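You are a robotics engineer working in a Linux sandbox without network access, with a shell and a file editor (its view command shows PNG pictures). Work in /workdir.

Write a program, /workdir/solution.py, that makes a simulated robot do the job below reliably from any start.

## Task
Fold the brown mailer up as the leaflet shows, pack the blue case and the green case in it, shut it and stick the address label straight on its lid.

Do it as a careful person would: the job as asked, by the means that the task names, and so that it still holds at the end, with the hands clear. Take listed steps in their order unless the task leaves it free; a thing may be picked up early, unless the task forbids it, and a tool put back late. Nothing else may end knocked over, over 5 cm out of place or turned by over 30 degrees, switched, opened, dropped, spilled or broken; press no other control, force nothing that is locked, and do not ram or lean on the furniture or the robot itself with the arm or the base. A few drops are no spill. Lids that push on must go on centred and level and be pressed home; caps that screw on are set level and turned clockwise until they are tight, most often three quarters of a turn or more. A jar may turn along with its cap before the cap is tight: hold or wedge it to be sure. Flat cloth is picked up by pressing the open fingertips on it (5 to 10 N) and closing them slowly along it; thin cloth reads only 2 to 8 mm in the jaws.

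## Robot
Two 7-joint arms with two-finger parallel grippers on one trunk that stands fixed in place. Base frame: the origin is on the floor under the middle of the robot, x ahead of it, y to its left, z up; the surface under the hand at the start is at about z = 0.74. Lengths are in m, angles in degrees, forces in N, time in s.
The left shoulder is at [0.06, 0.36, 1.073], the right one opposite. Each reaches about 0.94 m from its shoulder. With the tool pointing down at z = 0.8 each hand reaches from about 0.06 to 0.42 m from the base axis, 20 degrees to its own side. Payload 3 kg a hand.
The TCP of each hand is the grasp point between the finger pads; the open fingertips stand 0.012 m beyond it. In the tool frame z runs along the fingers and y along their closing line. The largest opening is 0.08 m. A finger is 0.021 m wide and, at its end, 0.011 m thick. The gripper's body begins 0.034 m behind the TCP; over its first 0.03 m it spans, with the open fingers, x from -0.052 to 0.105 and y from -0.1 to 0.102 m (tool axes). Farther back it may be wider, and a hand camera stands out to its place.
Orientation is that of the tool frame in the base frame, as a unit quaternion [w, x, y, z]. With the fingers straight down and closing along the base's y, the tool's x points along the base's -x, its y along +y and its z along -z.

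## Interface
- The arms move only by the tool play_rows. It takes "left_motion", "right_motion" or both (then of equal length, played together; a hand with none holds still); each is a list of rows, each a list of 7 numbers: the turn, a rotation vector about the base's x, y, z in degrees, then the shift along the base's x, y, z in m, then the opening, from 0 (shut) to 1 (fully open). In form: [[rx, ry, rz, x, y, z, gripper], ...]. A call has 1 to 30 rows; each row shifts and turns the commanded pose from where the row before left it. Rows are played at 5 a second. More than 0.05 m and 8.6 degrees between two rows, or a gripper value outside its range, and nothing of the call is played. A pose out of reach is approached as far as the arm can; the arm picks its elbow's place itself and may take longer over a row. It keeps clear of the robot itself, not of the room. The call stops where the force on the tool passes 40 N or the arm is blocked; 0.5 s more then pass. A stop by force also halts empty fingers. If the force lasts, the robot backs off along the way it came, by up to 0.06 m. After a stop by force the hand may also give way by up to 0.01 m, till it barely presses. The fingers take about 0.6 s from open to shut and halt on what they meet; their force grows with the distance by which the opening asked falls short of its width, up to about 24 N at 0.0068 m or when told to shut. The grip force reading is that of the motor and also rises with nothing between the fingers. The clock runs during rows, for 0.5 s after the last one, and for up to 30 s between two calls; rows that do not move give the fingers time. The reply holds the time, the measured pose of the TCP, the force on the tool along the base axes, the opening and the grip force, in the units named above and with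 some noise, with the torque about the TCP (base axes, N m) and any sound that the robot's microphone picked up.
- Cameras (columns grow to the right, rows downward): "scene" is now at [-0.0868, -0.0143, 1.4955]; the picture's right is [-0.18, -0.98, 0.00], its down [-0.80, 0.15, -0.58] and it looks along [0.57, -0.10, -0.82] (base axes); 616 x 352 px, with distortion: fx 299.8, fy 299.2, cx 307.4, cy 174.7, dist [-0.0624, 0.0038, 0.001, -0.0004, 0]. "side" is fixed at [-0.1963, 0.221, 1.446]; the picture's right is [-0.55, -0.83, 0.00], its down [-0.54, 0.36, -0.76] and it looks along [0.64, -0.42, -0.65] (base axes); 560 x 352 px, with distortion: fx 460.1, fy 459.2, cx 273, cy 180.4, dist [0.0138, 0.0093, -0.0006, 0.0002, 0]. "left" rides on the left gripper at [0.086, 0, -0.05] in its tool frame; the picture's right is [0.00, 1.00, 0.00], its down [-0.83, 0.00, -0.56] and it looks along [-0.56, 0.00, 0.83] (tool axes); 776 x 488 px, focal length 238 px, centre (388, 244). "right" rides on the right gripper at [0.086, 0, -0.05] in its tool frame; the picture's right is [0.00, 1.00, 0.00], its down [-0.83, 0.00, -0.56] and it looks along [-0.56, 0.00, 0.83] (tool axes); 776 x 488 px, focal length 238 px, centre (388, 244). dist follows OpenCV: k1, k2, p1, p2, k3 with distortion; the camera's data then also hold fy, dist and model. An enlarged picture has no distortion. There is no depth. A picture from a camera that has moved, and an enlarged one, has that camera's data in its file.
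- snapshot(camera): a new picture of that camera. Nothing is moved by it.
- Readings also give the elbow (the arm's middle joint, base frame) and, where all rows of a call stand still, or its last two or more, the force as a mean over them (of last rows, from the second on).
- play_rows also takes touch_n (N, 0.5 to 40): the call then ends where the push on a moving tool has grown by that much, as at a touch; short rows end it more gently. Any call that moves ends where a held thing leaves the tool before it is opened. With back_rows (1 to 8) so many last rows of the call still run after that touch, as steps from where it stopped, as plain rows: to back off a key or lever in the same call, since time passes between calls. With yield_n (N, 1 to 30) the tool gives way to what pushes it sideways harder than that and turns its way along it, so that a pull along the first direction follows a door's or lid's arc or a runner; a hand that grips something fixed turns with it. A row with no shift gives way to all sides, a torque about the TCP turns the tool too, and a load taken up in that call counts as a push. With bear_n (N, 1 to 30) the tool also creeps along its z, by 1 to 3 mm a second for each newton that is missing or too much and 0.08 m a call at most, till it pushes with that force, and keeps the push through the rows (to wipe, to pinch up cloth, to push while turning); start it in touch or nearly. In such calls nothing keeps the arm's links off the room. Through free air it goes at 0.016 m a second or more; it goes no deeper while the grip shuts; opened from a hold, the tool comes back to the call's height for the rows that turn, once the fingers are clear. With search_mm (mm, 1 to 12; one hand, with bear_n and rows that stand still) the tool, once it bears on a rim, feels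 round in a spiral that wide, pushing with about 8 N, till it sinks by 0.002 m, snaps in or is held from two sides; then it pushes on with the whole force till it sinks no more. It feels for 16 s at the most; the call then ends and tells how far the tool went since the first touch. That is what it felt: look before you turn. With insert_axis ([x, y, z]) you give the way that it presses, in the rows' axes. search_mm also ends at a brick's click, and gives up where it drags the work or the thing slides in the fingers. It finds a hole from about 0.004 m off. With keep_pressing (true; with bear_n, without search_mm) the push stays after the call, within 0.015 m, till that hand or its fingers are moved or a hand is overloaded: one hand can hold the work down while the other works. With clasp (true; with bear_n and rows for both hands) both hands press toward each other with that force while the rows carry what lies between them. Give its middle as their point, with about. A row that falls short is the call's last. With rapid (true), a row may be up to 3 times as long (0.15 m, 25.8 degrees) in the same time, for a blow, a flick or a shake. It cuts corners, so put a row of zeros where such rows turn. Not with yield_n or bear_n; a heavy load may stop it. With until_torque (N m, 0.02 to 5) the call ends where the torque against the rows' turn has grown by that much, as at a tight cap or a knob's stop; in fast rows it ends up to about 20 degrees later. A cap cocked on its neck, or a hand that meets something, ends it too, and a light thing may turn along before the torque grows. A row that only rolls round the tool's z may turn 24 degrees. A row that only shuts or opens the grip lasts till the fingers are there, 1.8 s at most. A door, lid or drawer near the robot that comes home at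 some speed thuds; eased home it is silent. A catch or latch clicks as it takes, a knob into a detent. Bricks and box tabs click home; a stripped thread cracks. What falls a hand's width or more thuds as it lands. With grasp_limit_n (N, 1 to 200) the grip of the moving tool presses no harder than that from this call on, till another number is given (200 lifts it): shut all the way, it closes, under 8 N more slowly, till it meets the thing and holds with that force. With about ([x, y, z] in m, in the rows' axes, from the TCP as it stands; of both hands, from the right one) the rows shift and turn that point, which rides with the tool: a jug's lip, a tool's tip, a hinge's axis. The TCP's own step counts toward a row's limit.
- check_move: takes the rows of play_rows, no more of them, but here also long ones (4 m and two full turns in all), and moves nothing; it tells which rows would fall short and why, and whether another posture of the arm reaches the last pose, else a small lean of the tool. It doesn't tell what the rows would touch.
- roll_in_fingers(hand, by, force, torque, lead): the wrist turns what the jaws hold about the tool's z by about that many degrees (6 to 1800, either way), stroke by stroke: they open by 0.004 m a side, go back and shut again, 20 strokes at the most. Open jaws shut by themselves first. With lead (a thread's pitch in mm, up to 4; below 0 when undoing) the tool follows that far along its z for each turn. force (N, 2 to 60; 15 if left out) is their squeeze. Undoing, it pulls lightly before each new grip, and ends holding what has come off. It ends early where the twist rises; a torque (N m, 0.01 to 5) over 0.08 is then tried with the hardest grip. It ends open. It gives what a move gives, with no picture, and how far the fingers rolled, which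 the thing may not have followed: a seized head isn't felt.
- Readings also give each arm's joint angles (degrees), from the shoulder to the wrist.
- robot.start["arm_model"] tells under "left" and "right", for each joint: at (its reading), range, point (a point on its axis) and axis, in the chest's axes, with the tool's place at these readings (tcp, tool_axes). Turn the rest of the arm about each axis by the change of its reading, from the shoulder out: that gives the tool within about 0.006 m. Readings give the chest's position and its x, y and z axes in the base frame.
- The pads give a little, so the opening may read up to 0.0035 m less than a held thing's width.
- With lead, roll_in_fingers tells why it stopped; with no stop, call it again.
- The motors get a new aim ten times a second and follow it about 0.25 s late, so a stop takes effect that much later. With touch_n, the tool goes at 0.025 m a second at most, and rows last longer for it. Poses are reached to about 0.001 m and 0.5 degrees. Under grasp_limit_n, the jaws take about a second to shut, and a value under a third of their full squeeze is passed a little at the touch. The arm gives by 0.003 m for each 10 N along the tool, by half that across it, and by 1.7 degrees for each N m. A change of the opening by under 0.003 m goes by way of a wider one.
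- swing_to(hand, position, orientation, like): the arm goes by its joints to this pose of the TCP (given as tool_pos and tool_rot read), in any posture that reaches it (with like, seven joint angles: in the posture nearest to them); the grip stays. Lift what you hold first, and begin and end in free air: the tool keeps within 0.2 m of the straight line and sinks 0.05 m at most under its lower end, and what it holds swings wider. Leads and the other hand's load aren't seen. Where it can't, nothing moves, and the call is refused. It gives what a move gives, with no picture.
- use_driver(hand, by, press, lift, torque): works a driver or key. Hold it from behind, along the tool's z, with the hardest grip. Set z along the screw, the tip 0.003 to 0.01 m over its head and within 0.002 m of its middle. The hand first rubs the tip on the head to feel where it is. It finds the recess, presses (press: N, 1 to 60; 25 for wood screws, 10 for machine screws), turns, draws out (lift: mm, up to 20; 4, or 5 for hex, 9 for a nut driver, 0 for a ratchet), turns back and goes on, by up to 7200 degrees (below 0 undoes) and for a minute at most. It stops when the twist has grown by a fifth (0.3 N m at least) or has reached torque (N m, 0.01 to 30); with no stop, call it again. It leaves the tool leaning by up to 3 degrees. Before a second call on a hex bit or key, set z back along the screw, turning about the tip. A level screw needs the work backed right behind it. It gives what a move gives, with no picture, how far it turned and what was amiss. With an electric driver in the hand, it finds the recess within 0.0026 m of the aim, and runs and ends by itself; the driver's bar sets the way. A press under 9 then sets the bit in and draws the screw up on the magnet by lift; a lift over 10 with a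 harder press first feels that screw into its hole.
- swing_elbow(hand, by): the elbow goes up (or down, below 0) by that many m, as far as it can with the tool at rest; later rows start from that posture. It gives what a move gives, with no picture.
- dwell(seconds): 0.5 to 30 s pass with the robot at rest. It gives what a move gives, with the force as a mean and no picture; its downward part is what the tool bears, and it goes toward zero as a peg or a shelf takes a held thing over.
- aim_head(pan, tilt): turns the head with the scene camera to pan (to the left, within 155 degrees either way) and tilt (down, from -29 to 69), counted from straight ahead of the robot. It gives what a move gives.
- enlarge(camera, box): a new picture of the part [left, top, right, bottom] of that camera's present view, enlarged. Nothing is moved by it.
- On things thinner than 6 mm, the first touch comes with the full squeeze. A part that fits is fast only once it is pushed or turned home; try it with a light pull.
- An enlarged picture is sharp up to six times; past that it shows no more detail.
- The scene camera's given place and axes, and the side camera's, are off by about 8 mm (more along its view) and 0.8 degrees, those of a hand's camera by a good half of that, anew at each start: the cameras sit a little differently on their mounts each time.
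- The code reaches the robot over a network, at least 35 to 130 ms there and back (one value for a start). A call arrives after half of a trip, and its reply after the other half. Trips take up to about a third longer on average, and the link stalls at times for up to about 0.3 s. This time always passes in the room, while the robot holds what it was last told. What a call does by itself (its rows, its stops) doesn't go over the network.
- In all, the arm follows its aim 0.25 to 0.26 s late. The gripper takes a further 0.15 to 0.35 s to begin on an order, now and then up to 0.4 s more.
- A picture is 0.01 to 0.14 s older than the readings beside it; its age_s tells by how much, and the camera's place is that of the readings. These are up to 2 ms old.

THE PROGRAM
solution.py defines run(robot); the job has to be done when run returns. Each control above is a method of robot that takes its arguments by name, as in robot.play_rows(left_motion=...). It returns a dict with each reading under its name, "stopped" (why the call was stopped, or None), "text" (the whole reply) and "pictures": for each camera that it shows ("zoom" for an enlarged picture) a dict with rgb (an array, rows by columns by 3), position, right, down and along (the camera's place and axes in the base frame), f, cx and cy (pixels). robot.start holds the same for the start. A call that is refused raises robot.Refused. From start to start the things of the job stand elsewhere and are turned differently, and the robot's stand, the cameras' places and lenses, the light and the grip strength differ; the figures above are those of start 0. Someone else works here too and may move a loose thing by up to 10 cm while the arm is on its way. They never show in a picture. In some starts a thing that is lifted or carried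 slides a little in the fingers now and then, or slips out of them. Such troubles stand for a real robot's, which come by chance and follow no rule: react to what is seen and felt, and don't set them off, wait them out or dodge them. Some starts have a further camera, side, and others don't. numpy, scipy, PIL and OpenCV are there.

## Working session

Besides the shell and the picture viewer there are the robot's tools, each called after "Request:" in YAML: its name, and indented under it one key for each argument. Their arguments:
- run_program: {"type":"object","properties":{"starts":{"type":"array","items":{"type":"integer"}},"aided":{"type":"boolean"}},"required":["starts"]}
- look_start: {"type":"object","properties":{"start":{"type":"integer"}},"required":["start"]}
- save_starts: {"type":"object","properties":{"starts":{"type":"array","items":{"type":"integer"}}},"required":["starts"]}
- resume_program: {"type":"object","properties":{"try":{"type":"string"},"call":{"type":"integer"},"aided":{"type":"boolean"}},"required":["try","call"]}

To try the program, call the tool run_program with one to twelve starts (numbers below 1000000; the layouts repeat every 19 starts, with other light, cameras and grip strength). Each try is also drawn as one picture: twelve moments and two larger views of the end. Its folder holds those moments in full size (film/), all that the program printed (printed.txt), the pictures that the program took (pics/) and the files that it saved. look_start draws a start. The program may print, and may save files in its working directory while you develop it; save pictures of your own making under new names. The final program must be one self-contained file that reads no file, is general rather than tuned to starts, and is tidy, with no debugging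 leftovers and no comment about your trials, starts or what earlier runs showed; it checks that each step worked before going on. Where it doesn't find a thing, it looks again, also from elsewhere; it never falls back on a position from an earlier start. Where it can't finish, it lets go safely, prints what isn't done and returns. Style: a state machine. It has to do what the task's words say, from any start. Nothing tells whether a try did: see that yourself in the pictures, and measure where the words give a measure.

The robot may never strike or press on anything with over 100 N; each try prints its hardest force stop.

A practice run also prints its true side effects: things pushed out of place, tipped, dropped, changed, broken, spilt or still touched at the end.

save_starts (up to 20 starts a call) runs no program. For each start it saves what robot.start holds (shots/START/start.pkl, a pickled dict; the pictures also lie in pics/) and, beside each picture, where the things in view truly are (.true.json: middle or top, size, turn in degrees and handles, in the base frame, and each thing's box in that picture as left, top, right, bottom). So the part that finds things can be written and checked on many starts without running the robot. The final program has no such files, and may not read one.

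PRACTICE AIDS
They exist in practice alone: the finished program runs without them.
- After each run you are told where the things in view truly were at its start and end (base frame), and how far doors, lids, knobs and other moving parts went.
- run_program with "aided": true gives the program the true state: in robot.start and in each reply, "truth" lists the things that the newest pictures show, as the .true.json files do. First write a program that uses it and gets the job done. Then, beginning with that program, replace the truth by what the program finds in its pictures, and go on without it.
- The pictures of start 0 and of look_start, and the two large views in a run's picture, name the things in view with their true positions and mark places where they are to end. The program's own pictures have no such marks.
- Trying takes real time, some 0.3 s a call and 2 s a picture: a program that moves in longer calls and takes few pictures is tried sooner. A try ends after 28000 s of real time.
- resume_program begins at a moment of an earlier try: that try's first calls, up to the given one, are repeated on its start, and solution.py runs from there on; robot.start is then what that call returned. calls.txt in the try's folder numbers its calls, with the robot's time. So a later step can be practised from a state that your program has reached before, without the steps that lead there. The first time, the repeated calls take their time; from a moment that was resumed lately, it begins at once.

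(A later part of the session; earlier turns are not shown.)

```bash
cd /workdir/dev; cat job.py
```

```text
# ---------------------------------------------------------------- the job

class Bench:
    """Where there is room for each stage of the work, reckoned from the mat's front right corner (m).

    The leaflet stands behind the mat, a wall and the feeder to its right, and tall fixtures beside its front left corner.
    """

    def __init__(self, front, right, label):
        near = max(0.36, np.clip(0.5, front + 0.04, front + 0.06))
        easy = max(near, 0.47)
        feeder = label.point((0, 50, 0))[1] + 0.06 * (abs(cos(label.yaw)) + abs(sin(label.yaw)))

        def place(x, from_right, yaw=-90):
            return Site(vec(x, right + from_right, TABLE), yaw)

        self.wall = right - 0.015
        self.turning = place(max(near, front + 0.085), np.interp(near, [0.36, 0.43], [0.53, 0.48]))
        self.walls = place(near, max(feeder - right + 0.23, np.interp(near, [0.36, 0.43, 0.5, 0.55], [0.55, 0.48, 0.48, 0.43])),
                           np.interp(near, [0.5, 0.55], [-90, -98]))
        nearer = max(0, near - front - 0.074)
        self.overhang = place(near - nearer, max(feeder + 0.23, self.walls.origin[1] - 1.8 * max(0, nearer - 0.02)) - right, self.walls.yaw)
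        self.ends = {"right": place(easy, np.clip(feeder - right + 0.335, 0.48, 0.555)), "left": place(easy, 0.47)}
        self.slots = [place(easy + behind, 0.755, 90) for behind in (0.155, 0.235)]
        self.fixtures = np.array([place(front + behind, 0.879).origin for behind in np.linspace(0.06, 0.13, 4)])

    def room(self, pose):
        """The gap between an upright hand and the tall fixtures, in mm."""
        outline = [(0, y, 0) for y in np.linspace(-0.09, 0.09, 7)] + [(x, 0, 0) for x in (-0.03, 0.03, 0.06, 0.09)]
        return np.linalg.norm((pose.p + outline @ pose.R.T)[:, None, :2] - self.fixtures[:, :2], axis=2).min() / MM - 33


class State(Enum):
    SURVEY = "finding the things"
    CLEAR = "clearing the cases off the work place"
    ARRANGE = "drawing the blank's front wall over the bench's edge"
    FRONT_FLAP = "raising the front wall"
    PLACE = "pushing the blank to its place"
    TUCK_FLAP = "raising the tuck flap"
    BACK_WALL = "standing the back wall up"
    FRONT_WALL = "standing the front wall up"
    RIGHT_FRONT_EAR = "folding the right front ear in"
    RIGHT_BACK_EAR = "folding the right back ear in"
    RIGHT_FLAP = "raising the right side"
    NUDGE = "setting the back wall upright"
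    RIGHT_WALL = "rolling the right side in"
    TRIM = "keeping the back wall upright"
    LEFT_FRONT_EAR = "folding the left front ear in"
    LEFT_BACK_EAR = "folding the left back ear in"
    LEFT_FLAP = "raising the left side"
    LEFT_WALL = "rolling the left side in"
    PACK = "packing the cases"
    LEFT_WING = "folding the lid's left wing"
    RIGHT_WING = "folding the lid's right wing"
    SQUARE = "setting the front wall upright"
    TUCK = "creasing the tuck"
    SHUT = "shutting the lid"
    HOME = "pressing the lid home"
    PEEL = "peeling the label off"
    LABEL = "sticking the label on"
    PRESS = "pressing the label down"
    SEAT = "making sure that the lid stays shut"
    DONE = "done"


class Job:
    """Each state does one step and checks it. It returns the state to go to, or None for the next one."""

    ATTEMPTS = 6
    VIEWPOINTS = ((0.50, 0.26, 8, -4), (0.38, 0.40, -8, 4), (0.56, 0.34, 0, 0))  # of the hands (m) and the head (degrees)

    def __init__(self, robot):
        self.robot, self.hands = robot, Hands(robot)
        self.eyes = Eyes(robot, self.hands)
        left, right = self.left, self.right = [Worker(self.hands, self.eyes, hand) for hand in HANDS]
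        self.troubles = Trouble, robot.Refused
        self.viewpoints = cycle(self.VIEWPOINTS)
        self.bench = self.label = None
        self.packed = []
        self.attempt = 0
        self.steps = {
            State.SURVEY: self.survey, State.CLEAR: self.clear, State.ARRANGE: lambda: self.arrange(self.bench.overhang, 9),
            State.FRONT_FLAP: self.raise_front, State.PLACE: lambda: self.arrange(self.bench.walls, 25), State.TUCK_FLAP: self.raise_tuck,
            State.BACK_WALL: self.stand_back_wall, State.FRONT_WALL: self.stand_front_wall,
            State.RIGHT_FRONT_EAR: partial(self.fold_ear, right, -1), State.RIGHT_BACK_EAR: partial(self.fold_ear, right, 1),
            State.RIGHT_FLAP: partial(self.raise_side, right), State.NUDGE: self.nudge,
            State.RIGHT_WALL: partial(self.roll_side, right), State.TRIM: self.trim,
            State.LEFT_FRONT_EAR: partial(self.fold_ear, left, -1), State.LEFT_BACK_EAR: partial(self.fold_ear, left, 1),
            State.LEFT_FLAP: partial(self.raise_side, left), State.LEFT_WALL: partial(self.roll_side, left),
            State.PACK: self.pack, State.LEFT_WING: partial(self.fold_wing, left), State.RIGHT_WING: partial(self.fold_wing, right),
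            State.SQUARE: self.square, State.TUCK: self.crease_tuck, State.SHUT: self.shut, State.HOME: self.press_home,
            State.PEEL: self.peel_label, State.LABEL: self.stick_label, State.PRESS: self.press_label, State.SEAT: self.seat_lid}

    def run(self, state=State.SURVEY):
        order, entered = list(State), []
        while state is not State.DONE and entered.count(state) < self.ATTEMPTS:
            entered.append(state)
            self.attempt = entered.count(state)
            try:
                state = self.steps[state]() or order[order.index(state) + 1]
                self.eyes.settle()
            except self.troubles as trouble:
                print(f"Trouble {state.value}: {trouble}")
                with suppress(*self.troubles):
                    self.recover(trouble)
        self.withdraw()
        left_over = [step.value for step in order[order.index(state):-1]]
        print("Not done: " + "; ".join(left_over) if left_over else "The mailer is folded, packed, shut and labelled.")

    def recover(self, trouble):
        for worker in (self.left, self.right):
            if not worker.holding:
                worker.draw_off()
        if isinstance(trouble, Lost):
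            self.look_elsewhere()

    def look_elsewhere(self):
        ahead, aside, *head = next(self.viewpoints)
        self.left.rest(ahead, aside)
        self.right.rest(ahead, aside)
        self.eyes.turn_head(*head)
        if self.bench:
            self.eyes.recover_mailer()

    def withdraw(self):
        self.right.carries_label = False
        for worker in (self.left, self.right):
            try:
                worker.rest()
            except self.troubles:
                with suppress(*self.troubles):
                    worker.draw_off()

    def expect(self, name, least):
        self.eyes.check_mailer()
        if self.eyes.angles[name] < least:
            raise Trouble(f"the {name} stands at only {self.eyes.angles[name]:.0f} degrees")

    def by_attempt(self, *choices):
        return choices[(self.attempt - 1) % len(choices)]

    def steady(self, worker, part=None):
        """Has the other hand hold the mailer for this one: by that part, or else the left hand by its flap and the right by its wall."""
        holder, usual = (self.left, "flap") if worker is self.right else (self.right, "wall")
        worker.let_go()
        if holder.holding == "base":
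            worker.rest()
        holder.hold(part or usual)

    # ---- making room

    def survey(self):
        if self.attempt == 1:
            self.left.rest()
            self.right.rest()
        self.eyes.survey()
        self.bench = Bench(*self.eyes.mat * MM, self.eyes.label)
        self.hands.arms["right"].wall = self.bench.wall

    def take_case(self, colour, offsets, goal):
        """Takes the case in a grip that leaves the hand room and lets it go on to the goal. Returns the grip's offset."""
        with suppress(Lost):
            self.eyes.find_case(colour)
        case, arm = self.eyes.cases[colour], self.hands.arms["left"]

        def way(heading, offset):
            pose, later = (site.grip((offset, 0, z), DOWN, OUTWARD, 0) for site, z in ((Site(case.origin, heading), 3), (goal, 50)))
            return [self.left.overhead(pose), pose, later, self.left.overhead(later)]

        def find():
            seen = self.eyes.find_case(colour)
            return Site(seen.origin, heading + wrap(seen.yaw - heading, 180))

        grips = [(heading, offset) for heading in (case.yaw, case.yaw + 180) for offset in offsets]
        for heading, offset in sorted(grips, key=lambda grip: abs(grip[1]) / 20 - min(self.bench.room(way(*grip)[1]), 20) - 2 * sin(grip[0])):
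            if arm.postures(way(heading, offset)):
                self.left.take_case(Site(case.origin, heading), find, offset, way(heading, offset)[2])
                return offset
        raise Trouble(f"the {colour} case is out of reach")

    def clear(self):
        def distance(colour, slot):
            return np.linalg.norm(self.eyes.cases[colour].origin - slot.origin)

        def waiting():
            return [colour for colour in CASES if min(distance(colour, slot) for slot in self.bench.slots) > 12 * MM]

        def room(move):
            colour, slot = move
            other = self.eyes.cases[CASES[colour == CASES[0]]]
            return min(np.linalg.norm(other.point((x, 0, 0)) - slot.point((y, 0, 0))) for x in (-23, 23) for y in (-23, 0, 23))

        for _ in CASES:
            if waiting():
                colour, slot = max(((colour, slot) for colour in waiting() for slot in self.bench.slots), key=room)
                self.left.park_case(slot, self.take_case(colour, (0, -36, 36), slot))
                self.eyes.cases[colour] = slot
                self.eyes.find_case(colour)
        if waiting():
            raise Trouble("a case is not where it was put")

    def arrange(self, goal, within):
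        """Drags and turns the blank to that site, within so many mm."""
        self.eyes.check_mailer()
        for _ in range(10):
            by = wrap(goal.yaw - self.eyes.site.yaw)
            shift = (self.bench.turning if abs(by) > 35 else goal).point(MIDDLE) - self.eyes.site.point(MIDDLE)
            if abs(shift[0]) < within * MM and abs(shift[1]) < max(12, within) * MM and abs(by) < 3 + within / 9:
                return
            for worker in (self.left, self.right):
                if worker.holding or worker is self.left and np.linalg.norm(shift) > 60 * MM:
                    worker.rest()
            if np.linalg.norm(shift) > 60 * MM:
                ahead = np.clip(0.45 - self.eyes.site.point(MIDDLE)[0] - shift[0] / 2, 0, 0.07)
                drag(self.hands, self.eyes, {self.right: vec(ahead, 0, 0) - unit(shift) * 30 * MM}, shift / DRAGGED, 0)
            else:
                most = self.by_attempt(70, 45, 30)
                by = np.clip(by / DRAGGED, -most, most)
                apart = turn(UP, -by / 2 - 10) @ vec(0, 0.105, 0)
                drag(self.hands, self.eyes, {self.right: -apart, self.left: apart}, shift / DRAGGED, by)
        raise Trouble("the blank does not come to its place")

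    def make_room(self, worker):
        """Draws the mailer by its left flap to where this hand has room at its end."""
        goal = self.bench.ends[worker.hand]
        for _ in range(3):
            shift = goal.origin - self.eyes.site.origin
            if abs(shift[0]) < 20 * MM and -20 * MM < shift[1] * worker.side < 8 * MM and abs(wrap(goal.yaw - self.eyes.site.yaw)) < 7:
                return
            self.left.let_go()
            self.right.rest()
            self.left.draw(goal)

    # ---- folding

    def lifter(self):
        """The hand that has room to raise the front wall and the tuck; the other one pins the base down."""
        lifter, holder = (self.left, self.right) if self.bench.walls.origin[0] < 0.4 else (self.right, self.left)
        if holder.holding != "base":
            lifter.rest()
        holder.hold("base")
        return lifter

    def raise_front(self):
        lifter = self.lifter()
        if np.linalg.norm(self.eyes.site.origin - self.bench.overhang.origin) > 25 * MM:
            return State.ARRANGE
        lifter.raise_flap(FRONT_WALL, self.by_attempt(7, 9, 5.5, 12))
        self.expect("front wall", 22)

    def raise_tuck(self):
        """At first the lid rises with the tuck; each lift weakens the tuck's crease, till it takes the whole bend."""
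        for newtons in self.by_attempt((5, 6.5, 6.5), (4, 8, 5)):
            self.lifter().raise_flap(TUCK_FLAP, newtons)
            self.eyes.check_mailer()
            if self.eyes.angles["tuck flap"] > 22:
                return
        raise Trouble("the tuck flap did not stay up")

    def stand_back_wall(self):
        self.steady(self.right)
        if self.eyes.angles["back wall"] < 50:
            if self.eyes.angles["tuck flap"] < 16:
                return State.TUCK_FLAP
            self.right.draw_back_wall()
            self.expect("back wall", 50)
        self.right.crease_wall(1)
        self.expect("back wall", 72)

    def stand_front_wall(self):
        self.make_room(self.right)
        self.steady(self.right)
        self.right.crease_wall(-1)
        self.expect("front wall", 72)

    def fold_ear(self, worker, end):
        if end < 0:
            self.make_room(worker)
        self.steady(worker)
        worker.fold_ear(end)
        self.expect(f"{worker.hand} {'back' if end > 0 else 'front'} ear", 70)

    def raise_side(self, worker):
        self.steady(worker)
        for again in (False, True):
            worker.raise_flap(SIDE_FLAP, *self.by_attempt((4, GENTLE), (5, GENTLE), (4, BRISK)), coax=again or worker is self.left)
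            self.eyes.check_mailer()
            if sum(worker.side_angles()) > 24:
                return
        raise Trouble("the side flap did not stay up")

    def nudge(self):
        """The first side catches both walls by their ears, so these have to be nearly upright then."""
        self.steady(self.right)
        self.right.nudge_back_wall()
        self.expect("back wall", 76 if self.attempt < 3 else 60)

    def roll_side(self, worker):
        self.steady(worker)
        clicked = worker.roll_side()
        self.eyes.check_mailer()
        if not clicked and sum(worker.side_angles()) < 255:
            raise Trouble("the tab did not click home")

    def trim(self):
        if self.eyes.angles["back wall"] < 80:
            self.nudge()

    # ---- packing, shutting, labelling

    def pack(self):
        def in_box():
            return self.eyes.share_in_box(colour) > 0.65

        for colour in CASES[len(self.packed):]:
            self.steady(self.left)
            if self.attempt == 1 or not in_box():
                self.take_case(colour, (0,), self.left.site)
                self.left.pack_case()
                if not in_box():
                    raise Trouble(f"the {colour} case is not in the box")
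            self.packed.append(colour)

    def fold_wing(self, worker):
        self.steady(worker, "wall's front" if worker is self.right else "wall")
        worker.fold_wing()
        self.expect(f"{worker.hand} lid wing", 86 if self.attempt < 3 else 75)

    def square(self):
        """Only an upright front wall holds the tuck."""
        if self.eyes.angles["front wall"] < 82:
            self.steady(self.right, "wall's edge")
            self.right.square_front_wall()
            self.expect("front wall", 80 if self.attempt < 3 else 0)

    def crease_tuck(self):
        self.steady(self.right, "wall's edge")
        self.right.crease_tuck()
        self.expect("tuck flap", 35)

    def shut(self):
        self.steady(self.right, "wall's edge")
        if self.eyes.slopes()[1] < 150:
            if self.eyes.slopes()[1] > 118:
                self.right.reopen_lid()
            self.right.tuck_in(self.by_attempt(110, 117, 123))
            self.expect("lid", 150 - self.eyes.slopes()[0])

    def press_home(self):
        self.steady(self.right, "wall's edge")
        self.right.press_lid()
        self.eyes.check_mailer()
        if self.eyes.slopes()[1] < 150:
            return State.SHUT
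        if self.eyes.slopes()[1] < 168:
            raise Trouble("the lid does not go home")

    def peel_label(self):
        self.left.rest()
        if not self.label and not self.right.carries_label:
            self.right.take_label(self.eyes.find_label)

    def stick_label(self):
        if self.right.carries_label:
            self.right.lay_label()
        self.right.rest()
        try:
            self.label, _ = self.eyes.find_stuck_label()
        except Lost:
            self.eyes.find_label()
            return State.PEEL

    def press_label(self):
        self.right.press_label(self.label)

    def seat_lid(self):
        """Working on the lid loosens the tuck. The label's height shows whether the lid is down."""
        self.right.press_lid(-22)
        self.right.rest()
        self.eyes.check_mailer()
        if self.eyes.slopes()[1] < 150:
            return State.SHUT
        _, rise = self.eyes.find_stuck_label()
        if rise > 2:
            raise Trouble(f"the lid stands {rise:.0f} mm too high")


def run(robot):
    Job(robot).run()
```

```bash
cd /workdir/dev; sed -n 1,340p fold.py
```

```text
# ---------------------------------------------------------------- the moves of one hand

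CRUISE = 240.0  # height of the fingertips on the way
BITE = 22.0     # how far the fingers reach past a flap's edge
ROOF_X = 15.0   # where the fingers take the lid
TIPPED = 28.0   # bend of the lid when the fingers take it
NUDGED = 104.0  # how far the lid is pushed to set the back wall upright
DRAGGED = 0.8   # the share of the fingers' way that a dragged blank follows
# the legs of a flap's way up: the slope of the push on its edge, and the flap's angle row by row
GENTLE = ((0, (0.5, 1.2, 2.2, 3.5, 5, 7, 9, 11, 13, 16, 19, 22, 25, 28)), (30, range(31, 47, 3)), (50, range(49, 65, 3)))
BRISK = ((10, (0.7, 2, 4, 7, 11, 16, 22, 29, 36, 43)), (45, (48, 53, 58, 64)))
COAXING = (0.5, 1.2, 2.2, 3.5, 5, 7, 9, 11, 9, 7, 5, 4, 3.3, 3.3)
ROLLING = ((65, 60), (50, 62), (38, 72), (27, 86), (17, 100), (9, 112), (4, 112))  # slopes of the label and of the fingers
SWEEP = ((34, 12), (34, 2), (30, -8), (24, -14), (18, -18), (12, -20), (6, -20), (0, -19), (-5, -17), (-11, -15))  # of a finger round an ear


class Worker:
    """The moves are written for the right hand at the mailer's right end, and mirrored for the left hand."""

    def __init__(self, hands, eyes, hand):
        self.hands, self.eyes, self.hand = hands, eyes, hand
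        self.side = 1 if hand == "right" else -1
        self.holding = None
        self.carries_label, self.skew = False, 0

    @property
    def site(self):
        return self.eyes.site.facing(self.side)

    @property
    def aim(self):
        return self.hands.aim[self.hand]

    @property
    def width(self):
        return self.hands.width(self.hand)

    def grip(self, *place):
        return self.site.grip(*place)

    def move(self, *path, **options):
        self.hands.move(self.hand, *path, **options)

    def bear(self, newtons, rest=3, toward=DOWN, **options):
        self.move(self.aim, rest=rest, bear_n=newtons, insert_axis=toward.tolist(), **options)

    def look(self):
        self.eyes.check_mailer()

    def foresee(self, goals, mishaps=()):
        """Tells the eyes which creases are about to be bent; of a pair, the one at this hand's end is meant."""
        self.eyes.foresee({name if name in self.eyes.angles else f"{self.hand} {name}": goal for name, goal in goals.items()}, mishaps)

    def side_angles(self):
        """The angle of this end's outer wall, and the bend from there to the inner wall."""
        outer, top, inner = (self.eyes.angles[f"{self.hand} {part}"] for part in SIDE_PARTS)
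        return outer, top + inner

    @staticmethod
    def overhead(pose):
        return pose.raised(max(0.0, CRUISE + TIP - (pose.p[2] - TABLE) / MM))

    def rise(self, width):
        """Goes up to the cruising height; if the other arm is in the way, it first makes way to its own side."""
        def up():
            return [self.overhead(self.aim), self.overhead(self.aim).opened(width)]

        if self.hands.play({self.hand: up()}):
            self.move(self.aim.shifted(vec(0, -0.08 * self.side, 0)))
            self.move(*up())

    def fly_over(self, pose, *later):
        """Goes to the cruising height over a pose, in a posture that suits the later poses too."""
        self.rise(pose.width)
        self.hands.swing(self.hand, self.overhead(pose), pose, *later, self.overhead((pose, *later)[-1]))

    def travel(self, pose, *later):
        self.fly_over(pose, *later)
        self.move(pose)

    def is_near(self, pose):
        return np.linalg.norm(turn_between(self.aim.R, pose.R)) < 8 and np.linalg.norm(self.aim.p - pose.p) < 0.2

    def approach(self, pose, *later):
        """Goes straight to a pose if the hand is already turned for it, else by way of the cruising height."""
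        if not self.is_near(pose):
            self.fly_over(pose, *later)
        self.move(pose)

    def loose(self, width):
        return 0 if self.carries_label else min(FULL_OPENING, width)

    def rest(self, ahead=0.43, aside=0.34):
        """Waits beside the work, with the camera looking at it."""
        self.let_go()
        pose = Site(vec(ahead, -aside * self.side, TABLE), -90, self.side).grip((0, 0, 270), DOWN, vec(1, -1, 0), self.loose(FULL_OPENING))
        if np.linalg.norm(self.aim.p - pose.p) > 0.01 or np.linalg.norm(turn_between(self.aim.R, pose.R)) > 3:
            self.fly_over(pose)

    def draw_off(self):
        """Loosens the fingers and takes them out of whatever they were doing."""
        self.hands.take_over(self.hand)
        self.holding = None
        loose = self.aim.opened(self.loose(self.width + 8))
        for pose in (loose, loose.backed(50), loose.backed(50).raised(30)):
            self.hands.play({self.hand: [pose]}, step=12, rest=1, grasp_limit_n=200)

    def land(self, pose):
        """Comes down to just over a pose and feels for the surface."""
        self.move(pose.raised(3), step=4, rest=2)
        self.bear(4, rest=5)

    # ---- holding

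    HOLDS = {"base": ((70, 50, CARD + 4.4), leaning(OUTWARD, 30), OUTWARD, 76),
             "flap": ((143, 0, CARD + 4.4), leaning(OUTWARD, 30), OUTWARD, 68),
             "wall": ((68, -6, RIM_Z + 7), leaning(OUTWARD, 70) * cos(9) + BACK * sin(9), leaning(OUTWARD, 160), 46),
             "wall's front": ((68, -23, RIM_Z + 7), leaning(OUTWARD, 70) * cos(9) + BACK * sin(9), leaning(OUTWARD, 160), 20),
             "wall's edge": ((78, 0, RIM_Z + 8.6), leaning(OUTWARD, 80), UP, 52)}

    def hold(self, part):
        """Pins the mailer down with the fingertips, unless they already do."""
        if self.holding == part and self.hands.force(self.hand)[2] > 12:
            return
        place, again = self.HOLDS[part], self.holding == part
        self.let_go()
        if not again:
            self.fly_over(self.grip(*place))
            self.look()
            self.move(self.overhead(self.off(part, self.grip(*place))))
        self.move(self.off(part, self.grip(*place)))
        self.look()
        self.move(self.grip(*place).raised(16))
        self.holding = part
        self.land(self.grip(*place))
        self.bear(12, rest=2)
        self.bear(24, rest=4, keep_pressing=True)

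    @staticmethod
    def off(part, pose):
        """Where the hand comes down to a hold, or goes up from it, clear of the lid's wing."""
        return pose.raised(18).backed(20 if part == "wall's edge" else 40)

    def let_go(self):
        part, self.holding = self.holding, None
        if part:
            self.move(self.aim.raised(18), self.off(part, self.aim))

    def draw(self, goal):
        """Presses both fingertips on the flat side flap and draws the mailer to that site."""
        def tips(site, z=CARD):
            return site.facing(self.side).grip((168, 0, z), DOWN, OUTWARD, 54)

        self.travel(tips(self.site, 90), tips(self.site), tips(goal))
        self.look()
        self.move(tips(self.site, 20), step=25)
        self.land(tips(self.site))
        self.bear(9)
        start, end, pressed = tips(self.site), tips(goal), self.aim
        self.hands.play({self.hand: [Pose(pressed.p + (end.p - start.p) / DRAGGED, end.R, end.width)]}, step=3, swing=1, bear_n=9)
        self.eyes.foresee_move(pressed.p, (self.aim.p - pressed.p) * DRAGGED, turn_between(pressed.R, self.aim.R)[2] * DRAGGED)
        self.move(self.aim.raised(90))
        self.look()

    # ---- front and back walls

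    def seat_pad(self, beside, inward, newtons):
        """Feels for the table beside a flap, then for the flap's edge, and presses one pad against it."""
        self.land(beside)
        support = self.hands.force(self.hand)[2]
        self.move(self.aim.raised(GIVE * support + 0.5) if support > 2 else beside.raised(-2), rest=1)
        for _ in range(4):
            before = self.hands.measured(self.hand).p
            self.bear(3.5, rest=6, toward=inward)
            if (self.hands.measured(self.hand).p - before) @ inward < 1.2 * MM:
                break
        for seating in (9, 2.5) if support > 2 else ():
            self.bear(seating, rest=4)
        self.bear(newtons, rest=4, toward=inward)
        return self.aim

    def raise_flap(self, flap, newtons, lift=GENTLE, coax=False):
        """Stands a flat flap up with one pad pressed against its edge, so that it stays half raised.

        A flap that was pressed flat gives the pad little hold. Coaxed up a little and let down gently, it stays just off the table.
        """
        length = flap.length

        def beside():
            return self.grip(flap.at(length + 7, 1), leaning(flap.outward, 4), OUTWARD if flap.outward[1] else FRONT, 60, flap.outward, 30)

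        def arc(angle, beyond=0.0):
            radius = length + beyond
            return start.raised(radius * sin(angle)).shifted(inward * (length - radius * cos(angle)) * MM)

        self.approach(beside().raised(45), beside(), beside().raised(length).shifted(self.site.vector(-flap.outward) * length * MM))
        self.look()
        self.move(beside().raised(17))
        self.foresee(flap.raised)
        inward = self.site.vector(-flap.outward)
        if coax:
            start = self.seat_pad(beside(), inward, 5)
            self.move(*map(arc, COAXING), bear_n=5, insert_axis=inward.tolist())
            self.move(self.aim.shifted(-inward * 4 * MM), step=1.5)
        start = self.seat_pad(beside(), inward, newtons)
        for slope, angles in lift:
            push = inward * cos(slope) - UP * sin(slope)
            self.move(*map(arc, angles), bear_n=newtons, insert_axis=push.tolist())
            crept = self.aim.p - arc(angles[-1]).p
            if crept @ push > 10 * MM:
                return self.move(self.aim.raised(25).shifted(-inward * 15 * MM))
            start = start.shifted(crept)
        self.move(arc(74, -1), arc(84, -1), step=6)
        self.move(arc(70, 5), arc(55, 14), arc(55, 14).raised(15), step=20)

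    def pinch_tuck(self, *later):
        """Stands the half-raised tuck up with one pad and pinches it."""
        def pad(out, up, width=60):
            return self.grip((8, TUCK_Y + out, up + HINGE_Z), leaning(OUTWARD, 10), OUTWARD, width, BACK, width / 2)

        self.travel(pad(TUCK + 6, 70), pad(TUCK + 6, 4), *later)
        self.look()
        self.foresee({"tuck flap": 40})
        self.move(pad(TUCK + 6, 20))
        self.move(pad(TUCK + 6, 4), pad(TUCK - 2, 4), step=5)
        self.move(*[pad(TUCK * cos(a) - 1, TUCK * sin(a) - low) for a, low in ((26, 14), (34, 14), (42, 14), (50, 15), (60, 18))], step=5)
        self.move(*[pad(out, TUCK - BITE, width) for out, width in ((17, 52), (13, 44), (9, 36), (6, 28), (4, 20), (3, 12), (1, 2))], step=6)
        self.pinch("tuck flap")

    def pinch(self, name):
        self.move(self.aim.opened(0), rest=1)
        if not 0.5 < self.width < 5:
            raise Trouble(f"the {name} is not between the fingers")

    def draw_back_wall(self):
        """Draws lid and back wall over the base by the tuck, so that the wall stays standing."""
        def drawn(angle, radius=WALL + LID + 1):
            lean, reach = np.interp(angle, [70, 155], [0, 10]), TUCK - BITE - HINGE_Z
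            return self.grip((8, WALL_Y + radius * cos(angle) - reach * sin(lean), HINGE_Z + radius * sin(angle) + reach * cos(lean)),
                             turn(OUTWARD, lean) @ leaning(OUTWARD, 10), OUTWARD, 0)

        self.pinch_tuck(drawn(80), drawn(150), drawn(84))
        self.foresee({"back wall": 68, "lid": 8, "tuck flap": 0})
        self.move(*[drawn(a) for a in range(10, 151, 10)], step=20, rest=1)
        self.move(*[drawn(a, WALL + LID) for a in (135, 120, 100, 84)], step=30)
        self.move(self.aim.opened(40), rest=1)
        self.move(self.aim.raised(45))

    def outside(self, end, out, up, x=32):
        """The fingers' sides that far outside the crease of the back wall (`end` is 1) or of the front wall (-1)."""
        lean = np.interp(out, [-12, 2], [8, 22]) if end > 0 else 8
        return self.grip((x, end * (WALL_Y + 9 + out), up), leaning(BACK * end, lean), BACK * end, 10)

    def on_wall(self, end, angle, radius=42, x=32):
        return self.outside(end, radius * cos(angle) + HINGE_Z * sin(angle), HINGE_Z + radius * sin(angle) - HINGE_Z * cos(angle), x)

    def crease_wall(self, end):
        """Pushes the front or back wall far over the base, so that it springs back nearly upright."""
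        away = self.outside(end, *((90, 45) if end > 0 else (62, 50)))
        self.travel(away, self.on_wall(end, 149, 52), away)
        self.look()
        ears = {f"{hand} {'back' if end > 0 else 'front'} ear": -14 for hand in HANDS}
        self.foresee(ears | ({"back wall": 82, "lid": 5, "left lid wing": 0, "right lid wing": 0} if end > 0 else {"front wall": 83}))
        way = ((40, 38),) if end > 0 else ((62, 22), (58, 10), (50, 13), (44, 21), (36, 28), (26, 35))
        self.move(*[self.outside(end, *at) for at in way + ((14, 42),)], step=10)
        self.move(*[self.on_wall(end, *at) for at in ((90, 47), (105, 50), (120, 52), (135, 53), (143, 53), (149, 53))], step=8, rest=2)
        self.bear(15)
        self.bear(30, rest=8)
        self.move(*[self.on_wall(end, a, 52) for a in (140, 120, 100, 80)], self.outside(end, 30, 50), away, step=20)

    def nudge_back_wall(self):
        """Pushes the lid, and the back wall with it, a little past upright; the wall then stays as upright as its crease allows."""
        def tips(slope, out=0):
            return self.grip((32, WALL_Y + 10 + (WALL + LID) * cos(slope) + out, (WALL + LID) * sin(slope)), leaning(BACK, 10), BACK, 10)

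        def behind():
            slope = min(self.eyes.slopes())
            return tips(slope, TUCK * cos(slope - 12) + 12)

        self.travel(behind().raised(80), behind(), tips(NUDGED))
        self.look()
        away, slope = behind(), min(self.eyes.slopes())
        self.foresee({"back wall": 85})
        self.move(away.raised(80), away, step=25)
        self.move(*map(tips, np.linspace(slope, NUDGED, 5)), step=10, rest=1)
        self.move(tips(90), tips(80), tips(74), step=10)
        self.move(tips(70).raised(80), step=25)

    def square_front_wall(self):
        """Pushes the front wall upright with the shut fingers."""
        def pad(out):
            return self.grip((10, -WALL_Y - HINGE_Z - out, 42), leaning(FRONT, 15), OUTWARD, 0, BACK, FINGER)

        self.travel(pad(32).raised(30), pad(0))
        self.look()
        self.move(pad(32), pad(42 * cos(self.eyes.angles["front wall"]) + 2), step=10)
        self.foresee({"front wall": 86})
        self.move(pad(-3), step=2, rest=2)
        self.move(pad(32), pad(32).raised(30), step=15)

    # ---- ears and side walls

    def at_ear(self, end, x, y, width, inner=False):
        """The jaws, or the `inner` finger, that far outside an ear's crease. `end` is 1 at the back, -1 at the front.

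        Far in, the hand lies low to pass the lid's wing; far out, it is steeper to keep the wrist over the things on the bench.
        """
        along, z = leaning(OUTWARD, np.interp(x, [-11, 26], [67.5, 60])), np.interp(x, [-11, 26], [35, 27])
        return self.grip((EAR_X + x, end * (WALL_Y + 6 + y), z), along, UP, width, FRONT * end, inner * (width + FINGER) / 2)

    def fold_ear(self, end):
        """Sweeps an ear round with one finger, then squeezes it against its wall.

        The finger slides in toward the crease on its way, so that its friction keeps the wall from tipping over with the ear.
        """
        jaws, finger = partial(self.at_ear, end), partial(self.at_ear, end, width=46, inner=True)
        name = "back ear" if end > 0 else "front ear"
        self.approach(jaws(33, -WALL_Y, 46).backed(25), finger(33, 32), jaws(-11, 0, 46))
        self.move(finger(33, 32).backed(25))
        self.look()
        self.foresee({name: 92})
        self.move(finger(33, 32))
        if self.hands.play({self.hand: [finger(*at) for at in SWEEP]}, step=7, touch_n=12):
            self.foresee({name: 40})
            raise Trouble(f"the {name} is jammed")
        self.move(*[jaws(-11, y, width) for y, width in ((6, 32), (1, 22), (-2, 14), (-3, 6.5))], rest=4)
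        self.move(*[jaws(*at) for at in ((-11, -6, 26), (-10, -10, 42), (-4, -12, 52), (10, -12, 52))], step=6)
        self.move(jaws(26, -12, 52), jaws(26, -12, 52).backed(35), step=20)

    def roll_side(self):
        """Rolls a half-raised side flap over the ears with one finger and presses its tab home. Tells whether it clicked."""
        def finger(x, z, width, lean):
            """While it is high, the hand also leans forward to pass the lid's wing."""
            bow = turn(OUTWARD, np.interp(z, [23, 60], [0, 7]))
            return self.grip((x, -10, z), bow @ leaning(OUTWARD, lean), bow @ FRONT, width, INWARD, width / 2 + FINGER)

        def behind(outer, bend, width, lean, off=0):
            """The inner finger behind the inner wall, 16 mm from its edge."""
```

```bash
cd /workdir/dev; sed -n 340,680p fold.py
```

```text
            """The inner finger behind the inner wall, 16 mm from its edge."""
            inner = outer + bend
            edge = vec(SIDE_X, HINGE_Z) + (HINGE_Z + off) * vec(sin(inner), -cos(inner))
            edge += sum(length * vec(cos(a), sin(a)) for length, a in ((WALL, outer), (6.7, outer + bend / 2), (59.5, inner)))
            return finger(*edge - 16 * vec(cos(inner), sin(inner)), width, lean)

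        def cradle(part, width=42, off=0):
            """The fingers astride a flap that has sprung back from being rolled, that far on its way up."""
            outer, bend = self.side_angles()
            outer = np.interp(part, [0, 1], [np.clip(outer, 40, 84), 84])
            return behind(outer, np.interp(part, [0, 1], [min(bend, 182 - outer), 98]), width, np.interp(outer, [45, 85], [42, 25]), off)

        latched = {"outer wall": 90, "wall top": 95, "inner wall": 85}
        if sum(self.side_angles()) > 115:
            self.travel(cradle(0, 64, 15).raised(40), cradle(1), finger(44, 25, 32, 0))
            self.look()
            self.move(cradle(0, 64, 15).raised(40), cradle(0, 64, 15), cradle(0, 52, 3), *map(cradle, np.linspace(0, 1, 6)), step=7)
            self.foresee(latched)
        else:
            self.travel(finger(208, 80, 0, 8), finger(208, 13, 0, 8), behind(65, 78, 74, 26), finger(44, 25, 32, 0))
            self.look()
            self.foresee(latched)
            self.move(finger(208, 25, 0, 8), step=25)
            self.move(*[finger(x, z, 0, lean) for x, z, lean in ((208, 13, 8), (199, 13, 11), (193, 19, 14), (186, 27, 16), (177, 34, 17), (166, 40, 17))], step=8)
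            self.move(*[behind(*stage) for stage in ((6, 66, 0, 22), (18, 66, 0, 22), (30, 66, 0, 22), (40, 68, 20, 25), (52, 72, 50, 25), (65, 78, 74, 26))], step=12)
            self.move(*[behind(*stage) for stage in ((75, 82, 76, 27), (82, 86, 74, 28), (85, 89, 64, 28), (87, 92, 55, 27), (88, 95, 50, 25))], step=7)
        self.move(*[finger(*stage) for stage in ((33, 50, 46, 19), (34, 40, 42, 12), (38, 31, 38, 6), (44, 25, 32, 0))], step=5)
        return self.latch_side()

    def latch_side(self):
        """Squeezes the two side walls together while the palm presses on them."""
        def jaws(x, z, width):
            return self.grip((x, -10, z), DOWN, FRONT, width)

        def clicked():
            return "click" in self.hands.heard[before:]

        before = len(self.hands.heard)
        self.move(*[jaws(x, 23, width) for x, width in ((72, 31), (75, 24), (78, 17), (79, 13))])
        for squeeze in (3, 6, 3):
            self.move(jaws(80, 23, 0), rest=1)
            self.move(self.aim, rest=4, grasp_limit_n=squeeze)
            self.hands.play({self.hand: [jaws(80, 18, 0)]}, step=2)
            for palm in (10, 18, 26):
                if self.hands.play({self.hand: [self.aim]}, rest=5, bear_n=palm, insert_axis=DOWN.tolist()) or palm > 15 and clicked():
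                    break
            self.hands.play({self.hand: [self.aim.opened(15)]}, rest=2, grasp_limit_n=200)
            self.move(jaws(80, 23, 15))
            if clicked():
                break
        self.move(jaws(76, 23, 36), rest=1)
        self.move(jaws(66, 30, 60), jaws(62, 55, 70), jaws(62, 80, 70), step=10)
        return clicked()

    # ---- cases

    def take_case(self, last_seen, find, offset, *later):
        """Grips a case that far from its middle and lifts it. `find` looks for it and gives its site."""
        def jaws(case, z, width=72):
            return case.grip((offset, 0, z), DOWN, OUTWARD, width)

        self.fly_over(jaws(last_seen, 0), *later)
        self.move(self.overhead(jaws(find(), 0)))
        self.move(jaws(find(), 110))
        case = find()
        self.move(jaws(case, 110), jaws(case, 30))
        self.move(jaws(case, 3), step=10)
        self.move(jaws(case, 3, 0), rest=2)
        self.carry(self.aim.raised(28), step=10)

    def carry(self, *path, step=25):
        self.move(*path, step=step, patience=0)
        if not 46 < self.width < 56:
            raise Trouble("the case is not between the fingers")

    def park_case(self, place, offset):
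        def jaws(z, width=0):
            return place.grip((offset, 0, z), DOWN, OUTWARD, width)

        self.carry(jaws(31), jaws(16))
        self.move(jaws(4), step=4, patience=0)
        self.move(jaws(4, 72), rest=1)
        self.move(jaws(110, 72))

    def pack_case(self):
        """Lowers the held case between the walls; the hand's body nudges the lid back."""
        def jaws(y, z, width=0, x=0):
            return self.grip((x, y, z), leaning(FRONT, 10), OUTWARD, width)

        self.carry(self.aim.raised(55), jaws(-60, 86, x=170), jaws(-60, 86))
        with suppress(Lost):
            self.look()
        self.foresee({"lid": -14})
        self.carry(jaws(-55, 84), jaws(3, 80), jaws(3, 70), step=8)
        self.move(jaws(3, 52), step=4, patience=0)
        self.move(jaws(3, 52, 57), rest=2)
        self.move(jaws(3, 76, 57), jaws(-55, 84, 57), jaws(-55, 130, 57), step=15)

    # ---- lid

    def fold_wing(self):
        """Sweeps a wing of the lid round with one finger, then squeezes it flat on the lid."""
        along = leaning(OUTWARD, 67)

        def finger(x, y):
            return self.grip((WING_X + x, y, 104), along, UP, 56, FRONT, (56 + FINGER) / 2)

        def jaws(x, y, width):
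            return self.grip((WING_X + x, y, 104), along, UP, width)

        def start():
            back, lid = self.eyes.slopes()
            return finger(35, WALL_Y + WALL * cos(back) + 50 * cos(lid) + 24)

        self.approach(start().backed(45))
        self.look()
        self.move(start())
        self.foresee({"lid wing": 98, "lid": 0})
        self.move(*[finger(*at) for at in ((35, 50), (35, 30), (34, 12), (30, 0))], step=9)
        self.move(*[finger(*at) for at in ((20, -4), (8, -2), (-8, 4), (-19, 14), (-26, 22))], step=7)
        self.move(*[jaws(-26, y, width) for y, width in ((50, 42), (47, 28), (45, 14), (45, 0))], rest=3)
        self.move(*[jaws(*at) for at in ((-26, 42, 26), (-22, 38, 48), (-10, 32, 70), (10, 32, 76))], step=6)
        self.move(self.aim.backed(65))

    def crease_tuck(self):
        """Pinches the tuck of the open lid and bends it forward about its crease."""
        def jaws(slope, lean, width=0):
            reach = TUCK - BITE
            return self.grip((36, WALL_Y + (WALL + LID) * cos(slope) - reach * sin(lean), HINGE_Z + (WALL + LID) * sin(slope) + reach * cos(lean)),
                             leaning(FRONT, lean), OUTWARD, width)

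        def slope():
            back, lid = self.eyes.slopes()
            return (WALL * back + LID * lid) / (WALL + LID)

        self.travel(jaws(slope(), 0, 80).raised(50), jaws(56, 66), jaws(78, 38))
        self.look()
        self.move(jaws(slope(), 0, 80).raised(50), jaws(slope(), 0, 80), step=20)
        self.pinch("tuck flap")
        taut = dict(bear_n=3, insert_axis=self.site.vector((0, cos(62), sin(62))).tolist())
        way = [jaws(*stage) for stage in zip(np.linspace(slope(), 56, 10), np.linspace(0, 66, 10))]
        self.foresee({"tuck flap": 52, "lid": 5})
        self.move(*way, swing=4, **taut)
        self.move(jaws(64, 48), jaws(74, 40), jaws(78, 38))
        self.move(jaws(78, 38, 36), rest=1)
        self.move(self.aim.backed(45))

    @staticmethod
    def on_lid(back, lid, out=LID, tuck=0, on_tuck=0):
        """A point on the outside of the lid or its tuck; `back` and `lid` are the slopes of back wall and lid."""
        def along(angle):
            return vec(0, cos(angle), sin(angle))

        return vec(ROOF_X, WALL_Y, HINGE_Z) + WALL * along(back) + out * along(lid) + on_tuck * along(lid + tuck) + HINGE_Z * along(lid + tuck - 90)

    def roof_points(self, back, lid, tuck):
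        """Where one fingertip touches the tuck, clear of the front wall, and the other the lid."""
        return self.on_lid(back, lid, LID, tuck, min(30, self.on_lid(back, lid)[2] - RIM_Z - 7)), self.on_lid(back, lid, LID - 42)

    def astride(self, front, rear):
        return self.grip((front + rear) / 2, np.cross(rear - front, OUTWARD), OUTWARD, np.linalg.norm(rear - front))

    def reopen_lid(self):
        """Pushes a half-shut lid back by the tuck's edge, so that it can be shut anew."""
        def pad(lid, gap=0):
            edge = self.on_lid(self.eyes.slopes()[0], lid, LID, self.eyes.angles["tuck flap"], TUCK)
            return self.grip(edge + FRONT * gap + DOWN * 16, DOWN, OUTWARD, FULL_OPENING, FRONT, FULL_OPENING / 2)

        self.travel(pad(self.eyes.slopes()[1], 14).raised(60), pad(64))
        self.look()
        slope = self.eyes.slopes()[1]
        self.foresee({"lid": 15})
        self.move(pad(slope, 14).raised(60), pad(slope, 14), *map(pad, np.linspace(slope, 64, 9)), step=12)
        self.move(pad(80, 5), pad(100, 10), pad(115, 14), pad(115, 14).raised(60), step=20)

    def tip_lid(self, bend):
        """Pushes the lid forward by its tuck and bends the tuck in, till both lie between the fingertips. Returns the slopes of wall and lid."""
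        def roof(lid, tuck):
            return self.astride(*self.roof_points(back, lid, tuck))

        def pushing(lid, tuck, width=56):
            return self.grip(self.roof_points(back, lid, tuck)[0], leaning(BACK, 22), OUTWARD, width, FRONT, width / 2)

        back = 88
        self.travel(pushing(90, 45).raised(70), roof(115, 110), roof(155, bend), self.astride(vec(ROOF_X, -56, 76), vec(ROOF_X, 0, 61)))
        self.look()
        (back, lid), tuck = self.eyes.slopes(), self.eyes.angles["tuck flap"]
        tipped = max(lid + 3, back + TIPPED)
        self.move(pushing(lid - 8, tuck).raised(45), pushing(lid - 8, tuck).raised(8))
        self.foresee({"lid": tipped - back, "back wall": back, "tuck flap": 90})
        early = ((lid - 2, tuck), (max(lid, tipped - 8), tuck + 8), (tipped - 2, tuck + 18))
        self.move(*[pushing(*stage) for stage in early], step=7)
        self.move(*[pushing(tipped, *stage) for stage in zip(np.linspace(tuck + 24, 100, 4), (56, 54, 52, 50))], step=5)
        self.move(roof(tipped, 105), roof(tipped + 3, bend), rest=2)
        return back, tipped + 3

    def tuck_in(self, bend):
        """Takes the lid down till the tuck, bent that far, is behind the front wall; the front finger then makes way for the other.

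        The less the tuck is bent on its way, the harder it springs against the wall and the better it holds the lid.
        """
        def released(lid, front):
            return self.astride(vec(ROOF_X, *front), self.roof_points(back, lid, 90)[1])

        back, lid = self.tip_lid(bend)
        self.foresee({"lid": 180 - back}, {"tuck flap": -10})
        slopes = np.linspace(lid, 164, 18)
        way = [self.roof_points(back, *stage) for stage in zip(slopes, np.interp(slopes, [150, 164], [bend, 104]))]
        self.move(*[self.astride(*points) for points in way], step=5, swing=3)
        self.move(*[released(*stage) for stage in zip(np.linspace(164, 169, 6), np.linspace(way[-1][0][1:], (-54, 74), 6))], step=4, swing=3)
        self.move(*[released(slope, (-54, 74)) for slope in (173, 177)], step=3, swing=3)
        self.bear(10, rest=8)
        self.move(self.aim.raised(15), step=4)
        self.move(self.aim.raised(60))

    def press_lid(self, x=ROOF_X):
        """Presses the lid home and draws it forward till the tuck bears on the front wall."""
        def tips(lid):
            return self.grip((x, *self.on_lid(self.eyes.slopes()[0], lid, LID - 26)[1:]), DOWN, OUTWARD, 0)

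        self.travel(tips(self.eyes.slopes()[1]).raised(40), tips(180))
        self.look()
        self.foresee({"back wall": 90, "lid": 90, "tuck flap": 88})
        self.move(tips(180).raised(40), step=10)
        self.hands.play({self.hand: [tips(180).raised(3)]}, step=3, touch_n=12)
        self.bear(16, rest=10)
        backward = self.site.vector(BACK)
        for _ in range(6):
            self.move(self.aim.shifted(-backward * 2 * MM), rest=2, bear_n=16, insert_axis=DOWN.tolist())
            if self.hands.force(self.hand) @ backward > 6.5:
                break
        self.move(self.aim.raised(15), step=4)
        self.move(self.aim.raised(60))

    # ---- label

    @staticmethod
    def pad_at(site, y, z, beyond, pitch, skew, width):
        """The pose in which the point `beyond` mm past the near fingertip lies at (0, y, z); `skew` swings the hand to the left."""
        across, down = vec(0, sin(pitch), cos(pitch)), vec(0, cos(pitch), -sin(pitch))
        return site.grip(vec(0, y, z) - beyond * down, turn(across, -skew) @ down, INWARD, width, -across, width / 2)

    def take_label(self, find):
        """Bends the label's free end up with one pad, pinches it and peels it off."""
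        arm = self.hands.arms[self.hand]

        def lifted(label, skew, angle=0, width=60):
            return self.pad_at(label, -LABEL_THIRD * (0.5 + cos(angle)), FEEDER_Z + LABEL_THIRD * sin(angle), -15, 60, skew, width)

        def beside(label, skew):
            return lifted(label, skew).shifted(lifted(label, skew, 0, 44).p - lifted(label, skew).p)

        def way(skew):
            return [beside(label, skew).backed(30).raised(45), beside(label, skew), lifted(label, skew).raised(90)]

        label = find()
        skew = min((0, 10, 20, 30, 40), key=lambda skew: arm.effort(way(skew)) + arm.effort(self.label_way(skew)) + skew / 100)
        self.rise(60)
        self.hands.swing(self.hand, *way(skew))
        self.move(beside(find(), skew).backed(30).raised(10))
        label = find()
        self.move(beside(label, skew).backed(25), beside(label, skew), step=8, rest=1)
        for angle, width in ((0, 44), (20, 30), (40, 16), (60, 0)):
            self.move(lifted(label, skew, angle, width), rest=1)
        self.carries_label, self.skew = True, skew
        self.move(*[self.aim.shifted(label.vector(by) * MM) for by in ((0, 4, 22), (0, 10, 60))], step=5)
        self.move(self.aim.shifted(vec(0, 0.04, 0.03)))

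    def over_lid(self, skew, slope, pitch=60):
        """The pose in which the held label's far end is at its place on the lid, and the label rises from there at that slope."""
        return self.pad_at(self.eyes.label_place(), LABEL_THIRD * (1.5 - 2 * cos(slope)), RIM_Z + 2 * LABEL_THIRD * sin(slope), 7, pitch, skew, 0)

    def label_way(self, skew):
        first, last = (self.over_lid(skew, *ROLLING[end]) for end in (0, -1))
        return [first.raised(70), first, last, last.raised(170)]

    def lay_label(self):
        """Rolls the label down on the lid from its far end, pins it with one finger and draws the other off the glue."""
        def open_to(width, staying, rest):
            """Opens the fingers while the far one (1) or the near one (-1) stays where it is."""
            shift = -staying * across * (width - self.aim.width) / 2 * MM
            self.move(self.aim.shifted(shift).opened(width), rest=rest, bear_n=8, insert_axis=DOWN.tolist())

        self.hands.swing(self.hand, *self.label_way(self.skew))
        with suppress(Lost):
            self.look()
        self.move(self.over_lid(self.skew, *ROLLING[0]).raised(20), step=15)
        self.look()
        self.carries_label = False
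        self.move(*[self.over_lid(self.skew, *stage) for stage in ROLLING], step=4, swing=4)
        self.bear(3, rest=6)
        self.bear(8, rest=4)
        across = self.site.vector((0, sin(ROLLING[-1][1]), cos(ROLLING[-1][1])))
        for width in (3.5, 10):
            open_to(width, -1, 7)
        for width in (16, 22, 30, 38, 48, 60):
            open_to(width, 1, 2)
        self.move(self.aim.raised(40), step=5)

    def press_label(self, label):
        """Presses the label down all over with the shut fingertips."""
        for y in (0, -LABEL_THIRD, LABEL_THIRD):
            for x in (-12, 12):
                pose = label.grip((x, y, RIM_Z), DOWN, OUTWARD, 0)
                self.approach(pose.raised(25))
                self.land(pose)
                self.bear(10)
                self.move(pose.raised(25))
        self.move(self.aim.raised(60))


def drag(hands, eyes, places, shift, by):
    """Presses shut fingertips on the blank at these places from its middle, and shifts and turns them about it."""
    middle = eyes.site.point(MIDDLE)
    poses = {worker.hand: Site(middle + place, 0).grip((0, 0, CARD), DOWN, vec(0, -worker.side, 0), 0) for worker, place in places.items()}
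    if not all(worker.is_near(poses[worker.hand]) for worker in places):
        for worker in places:
            worker.rise(0)
        for worker in places:
            worker.fly_over(poses[worker.hand])
    hands.move_both({hand: [pose.raised(90)] for hand, pose in poses.items()})
    eyes.check_mailer()
    if np.linalg.norm(eyes.site.point(MIDDLE) - middle) > 20 * MM:
        return
    hands.move_both({hand: [pose.raised(16)] for hand, pose in poses.items()}, step=25)
    hands.move_both({hand: [pose.raised(3)] for hand, pose in poses.items()}, step=4, rest=2)
    hands.move_both({hand: [hands.aim[hand]] for hand in poses}, rest=5, bear_n=4)
    pressed = np.array([worker.aim.p for worker in places])
    hands.play({worker.hand: [worker.aim.shifted(shift * part + turn(UP, by * part) @ place - place) for part in np.linspace(0, 1, 9)]
                for worker, place in places.items()}, step=3, bear_n=8)
    went = np.linalg.norm([worker.aim.p for worker in places] - pressed, axis=1).sum()
    part = DRAGGED * went / sum(np.linalg.norm(shift + turn(UP, by) @ place - place) for place in places.values())
    eyes.foresee_move(middle, shift * part, by * part)
    hands.move_both({hand: [hands.aim[hand].raised(90)] for hand in poses})
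    eyes.check_mailer()
```

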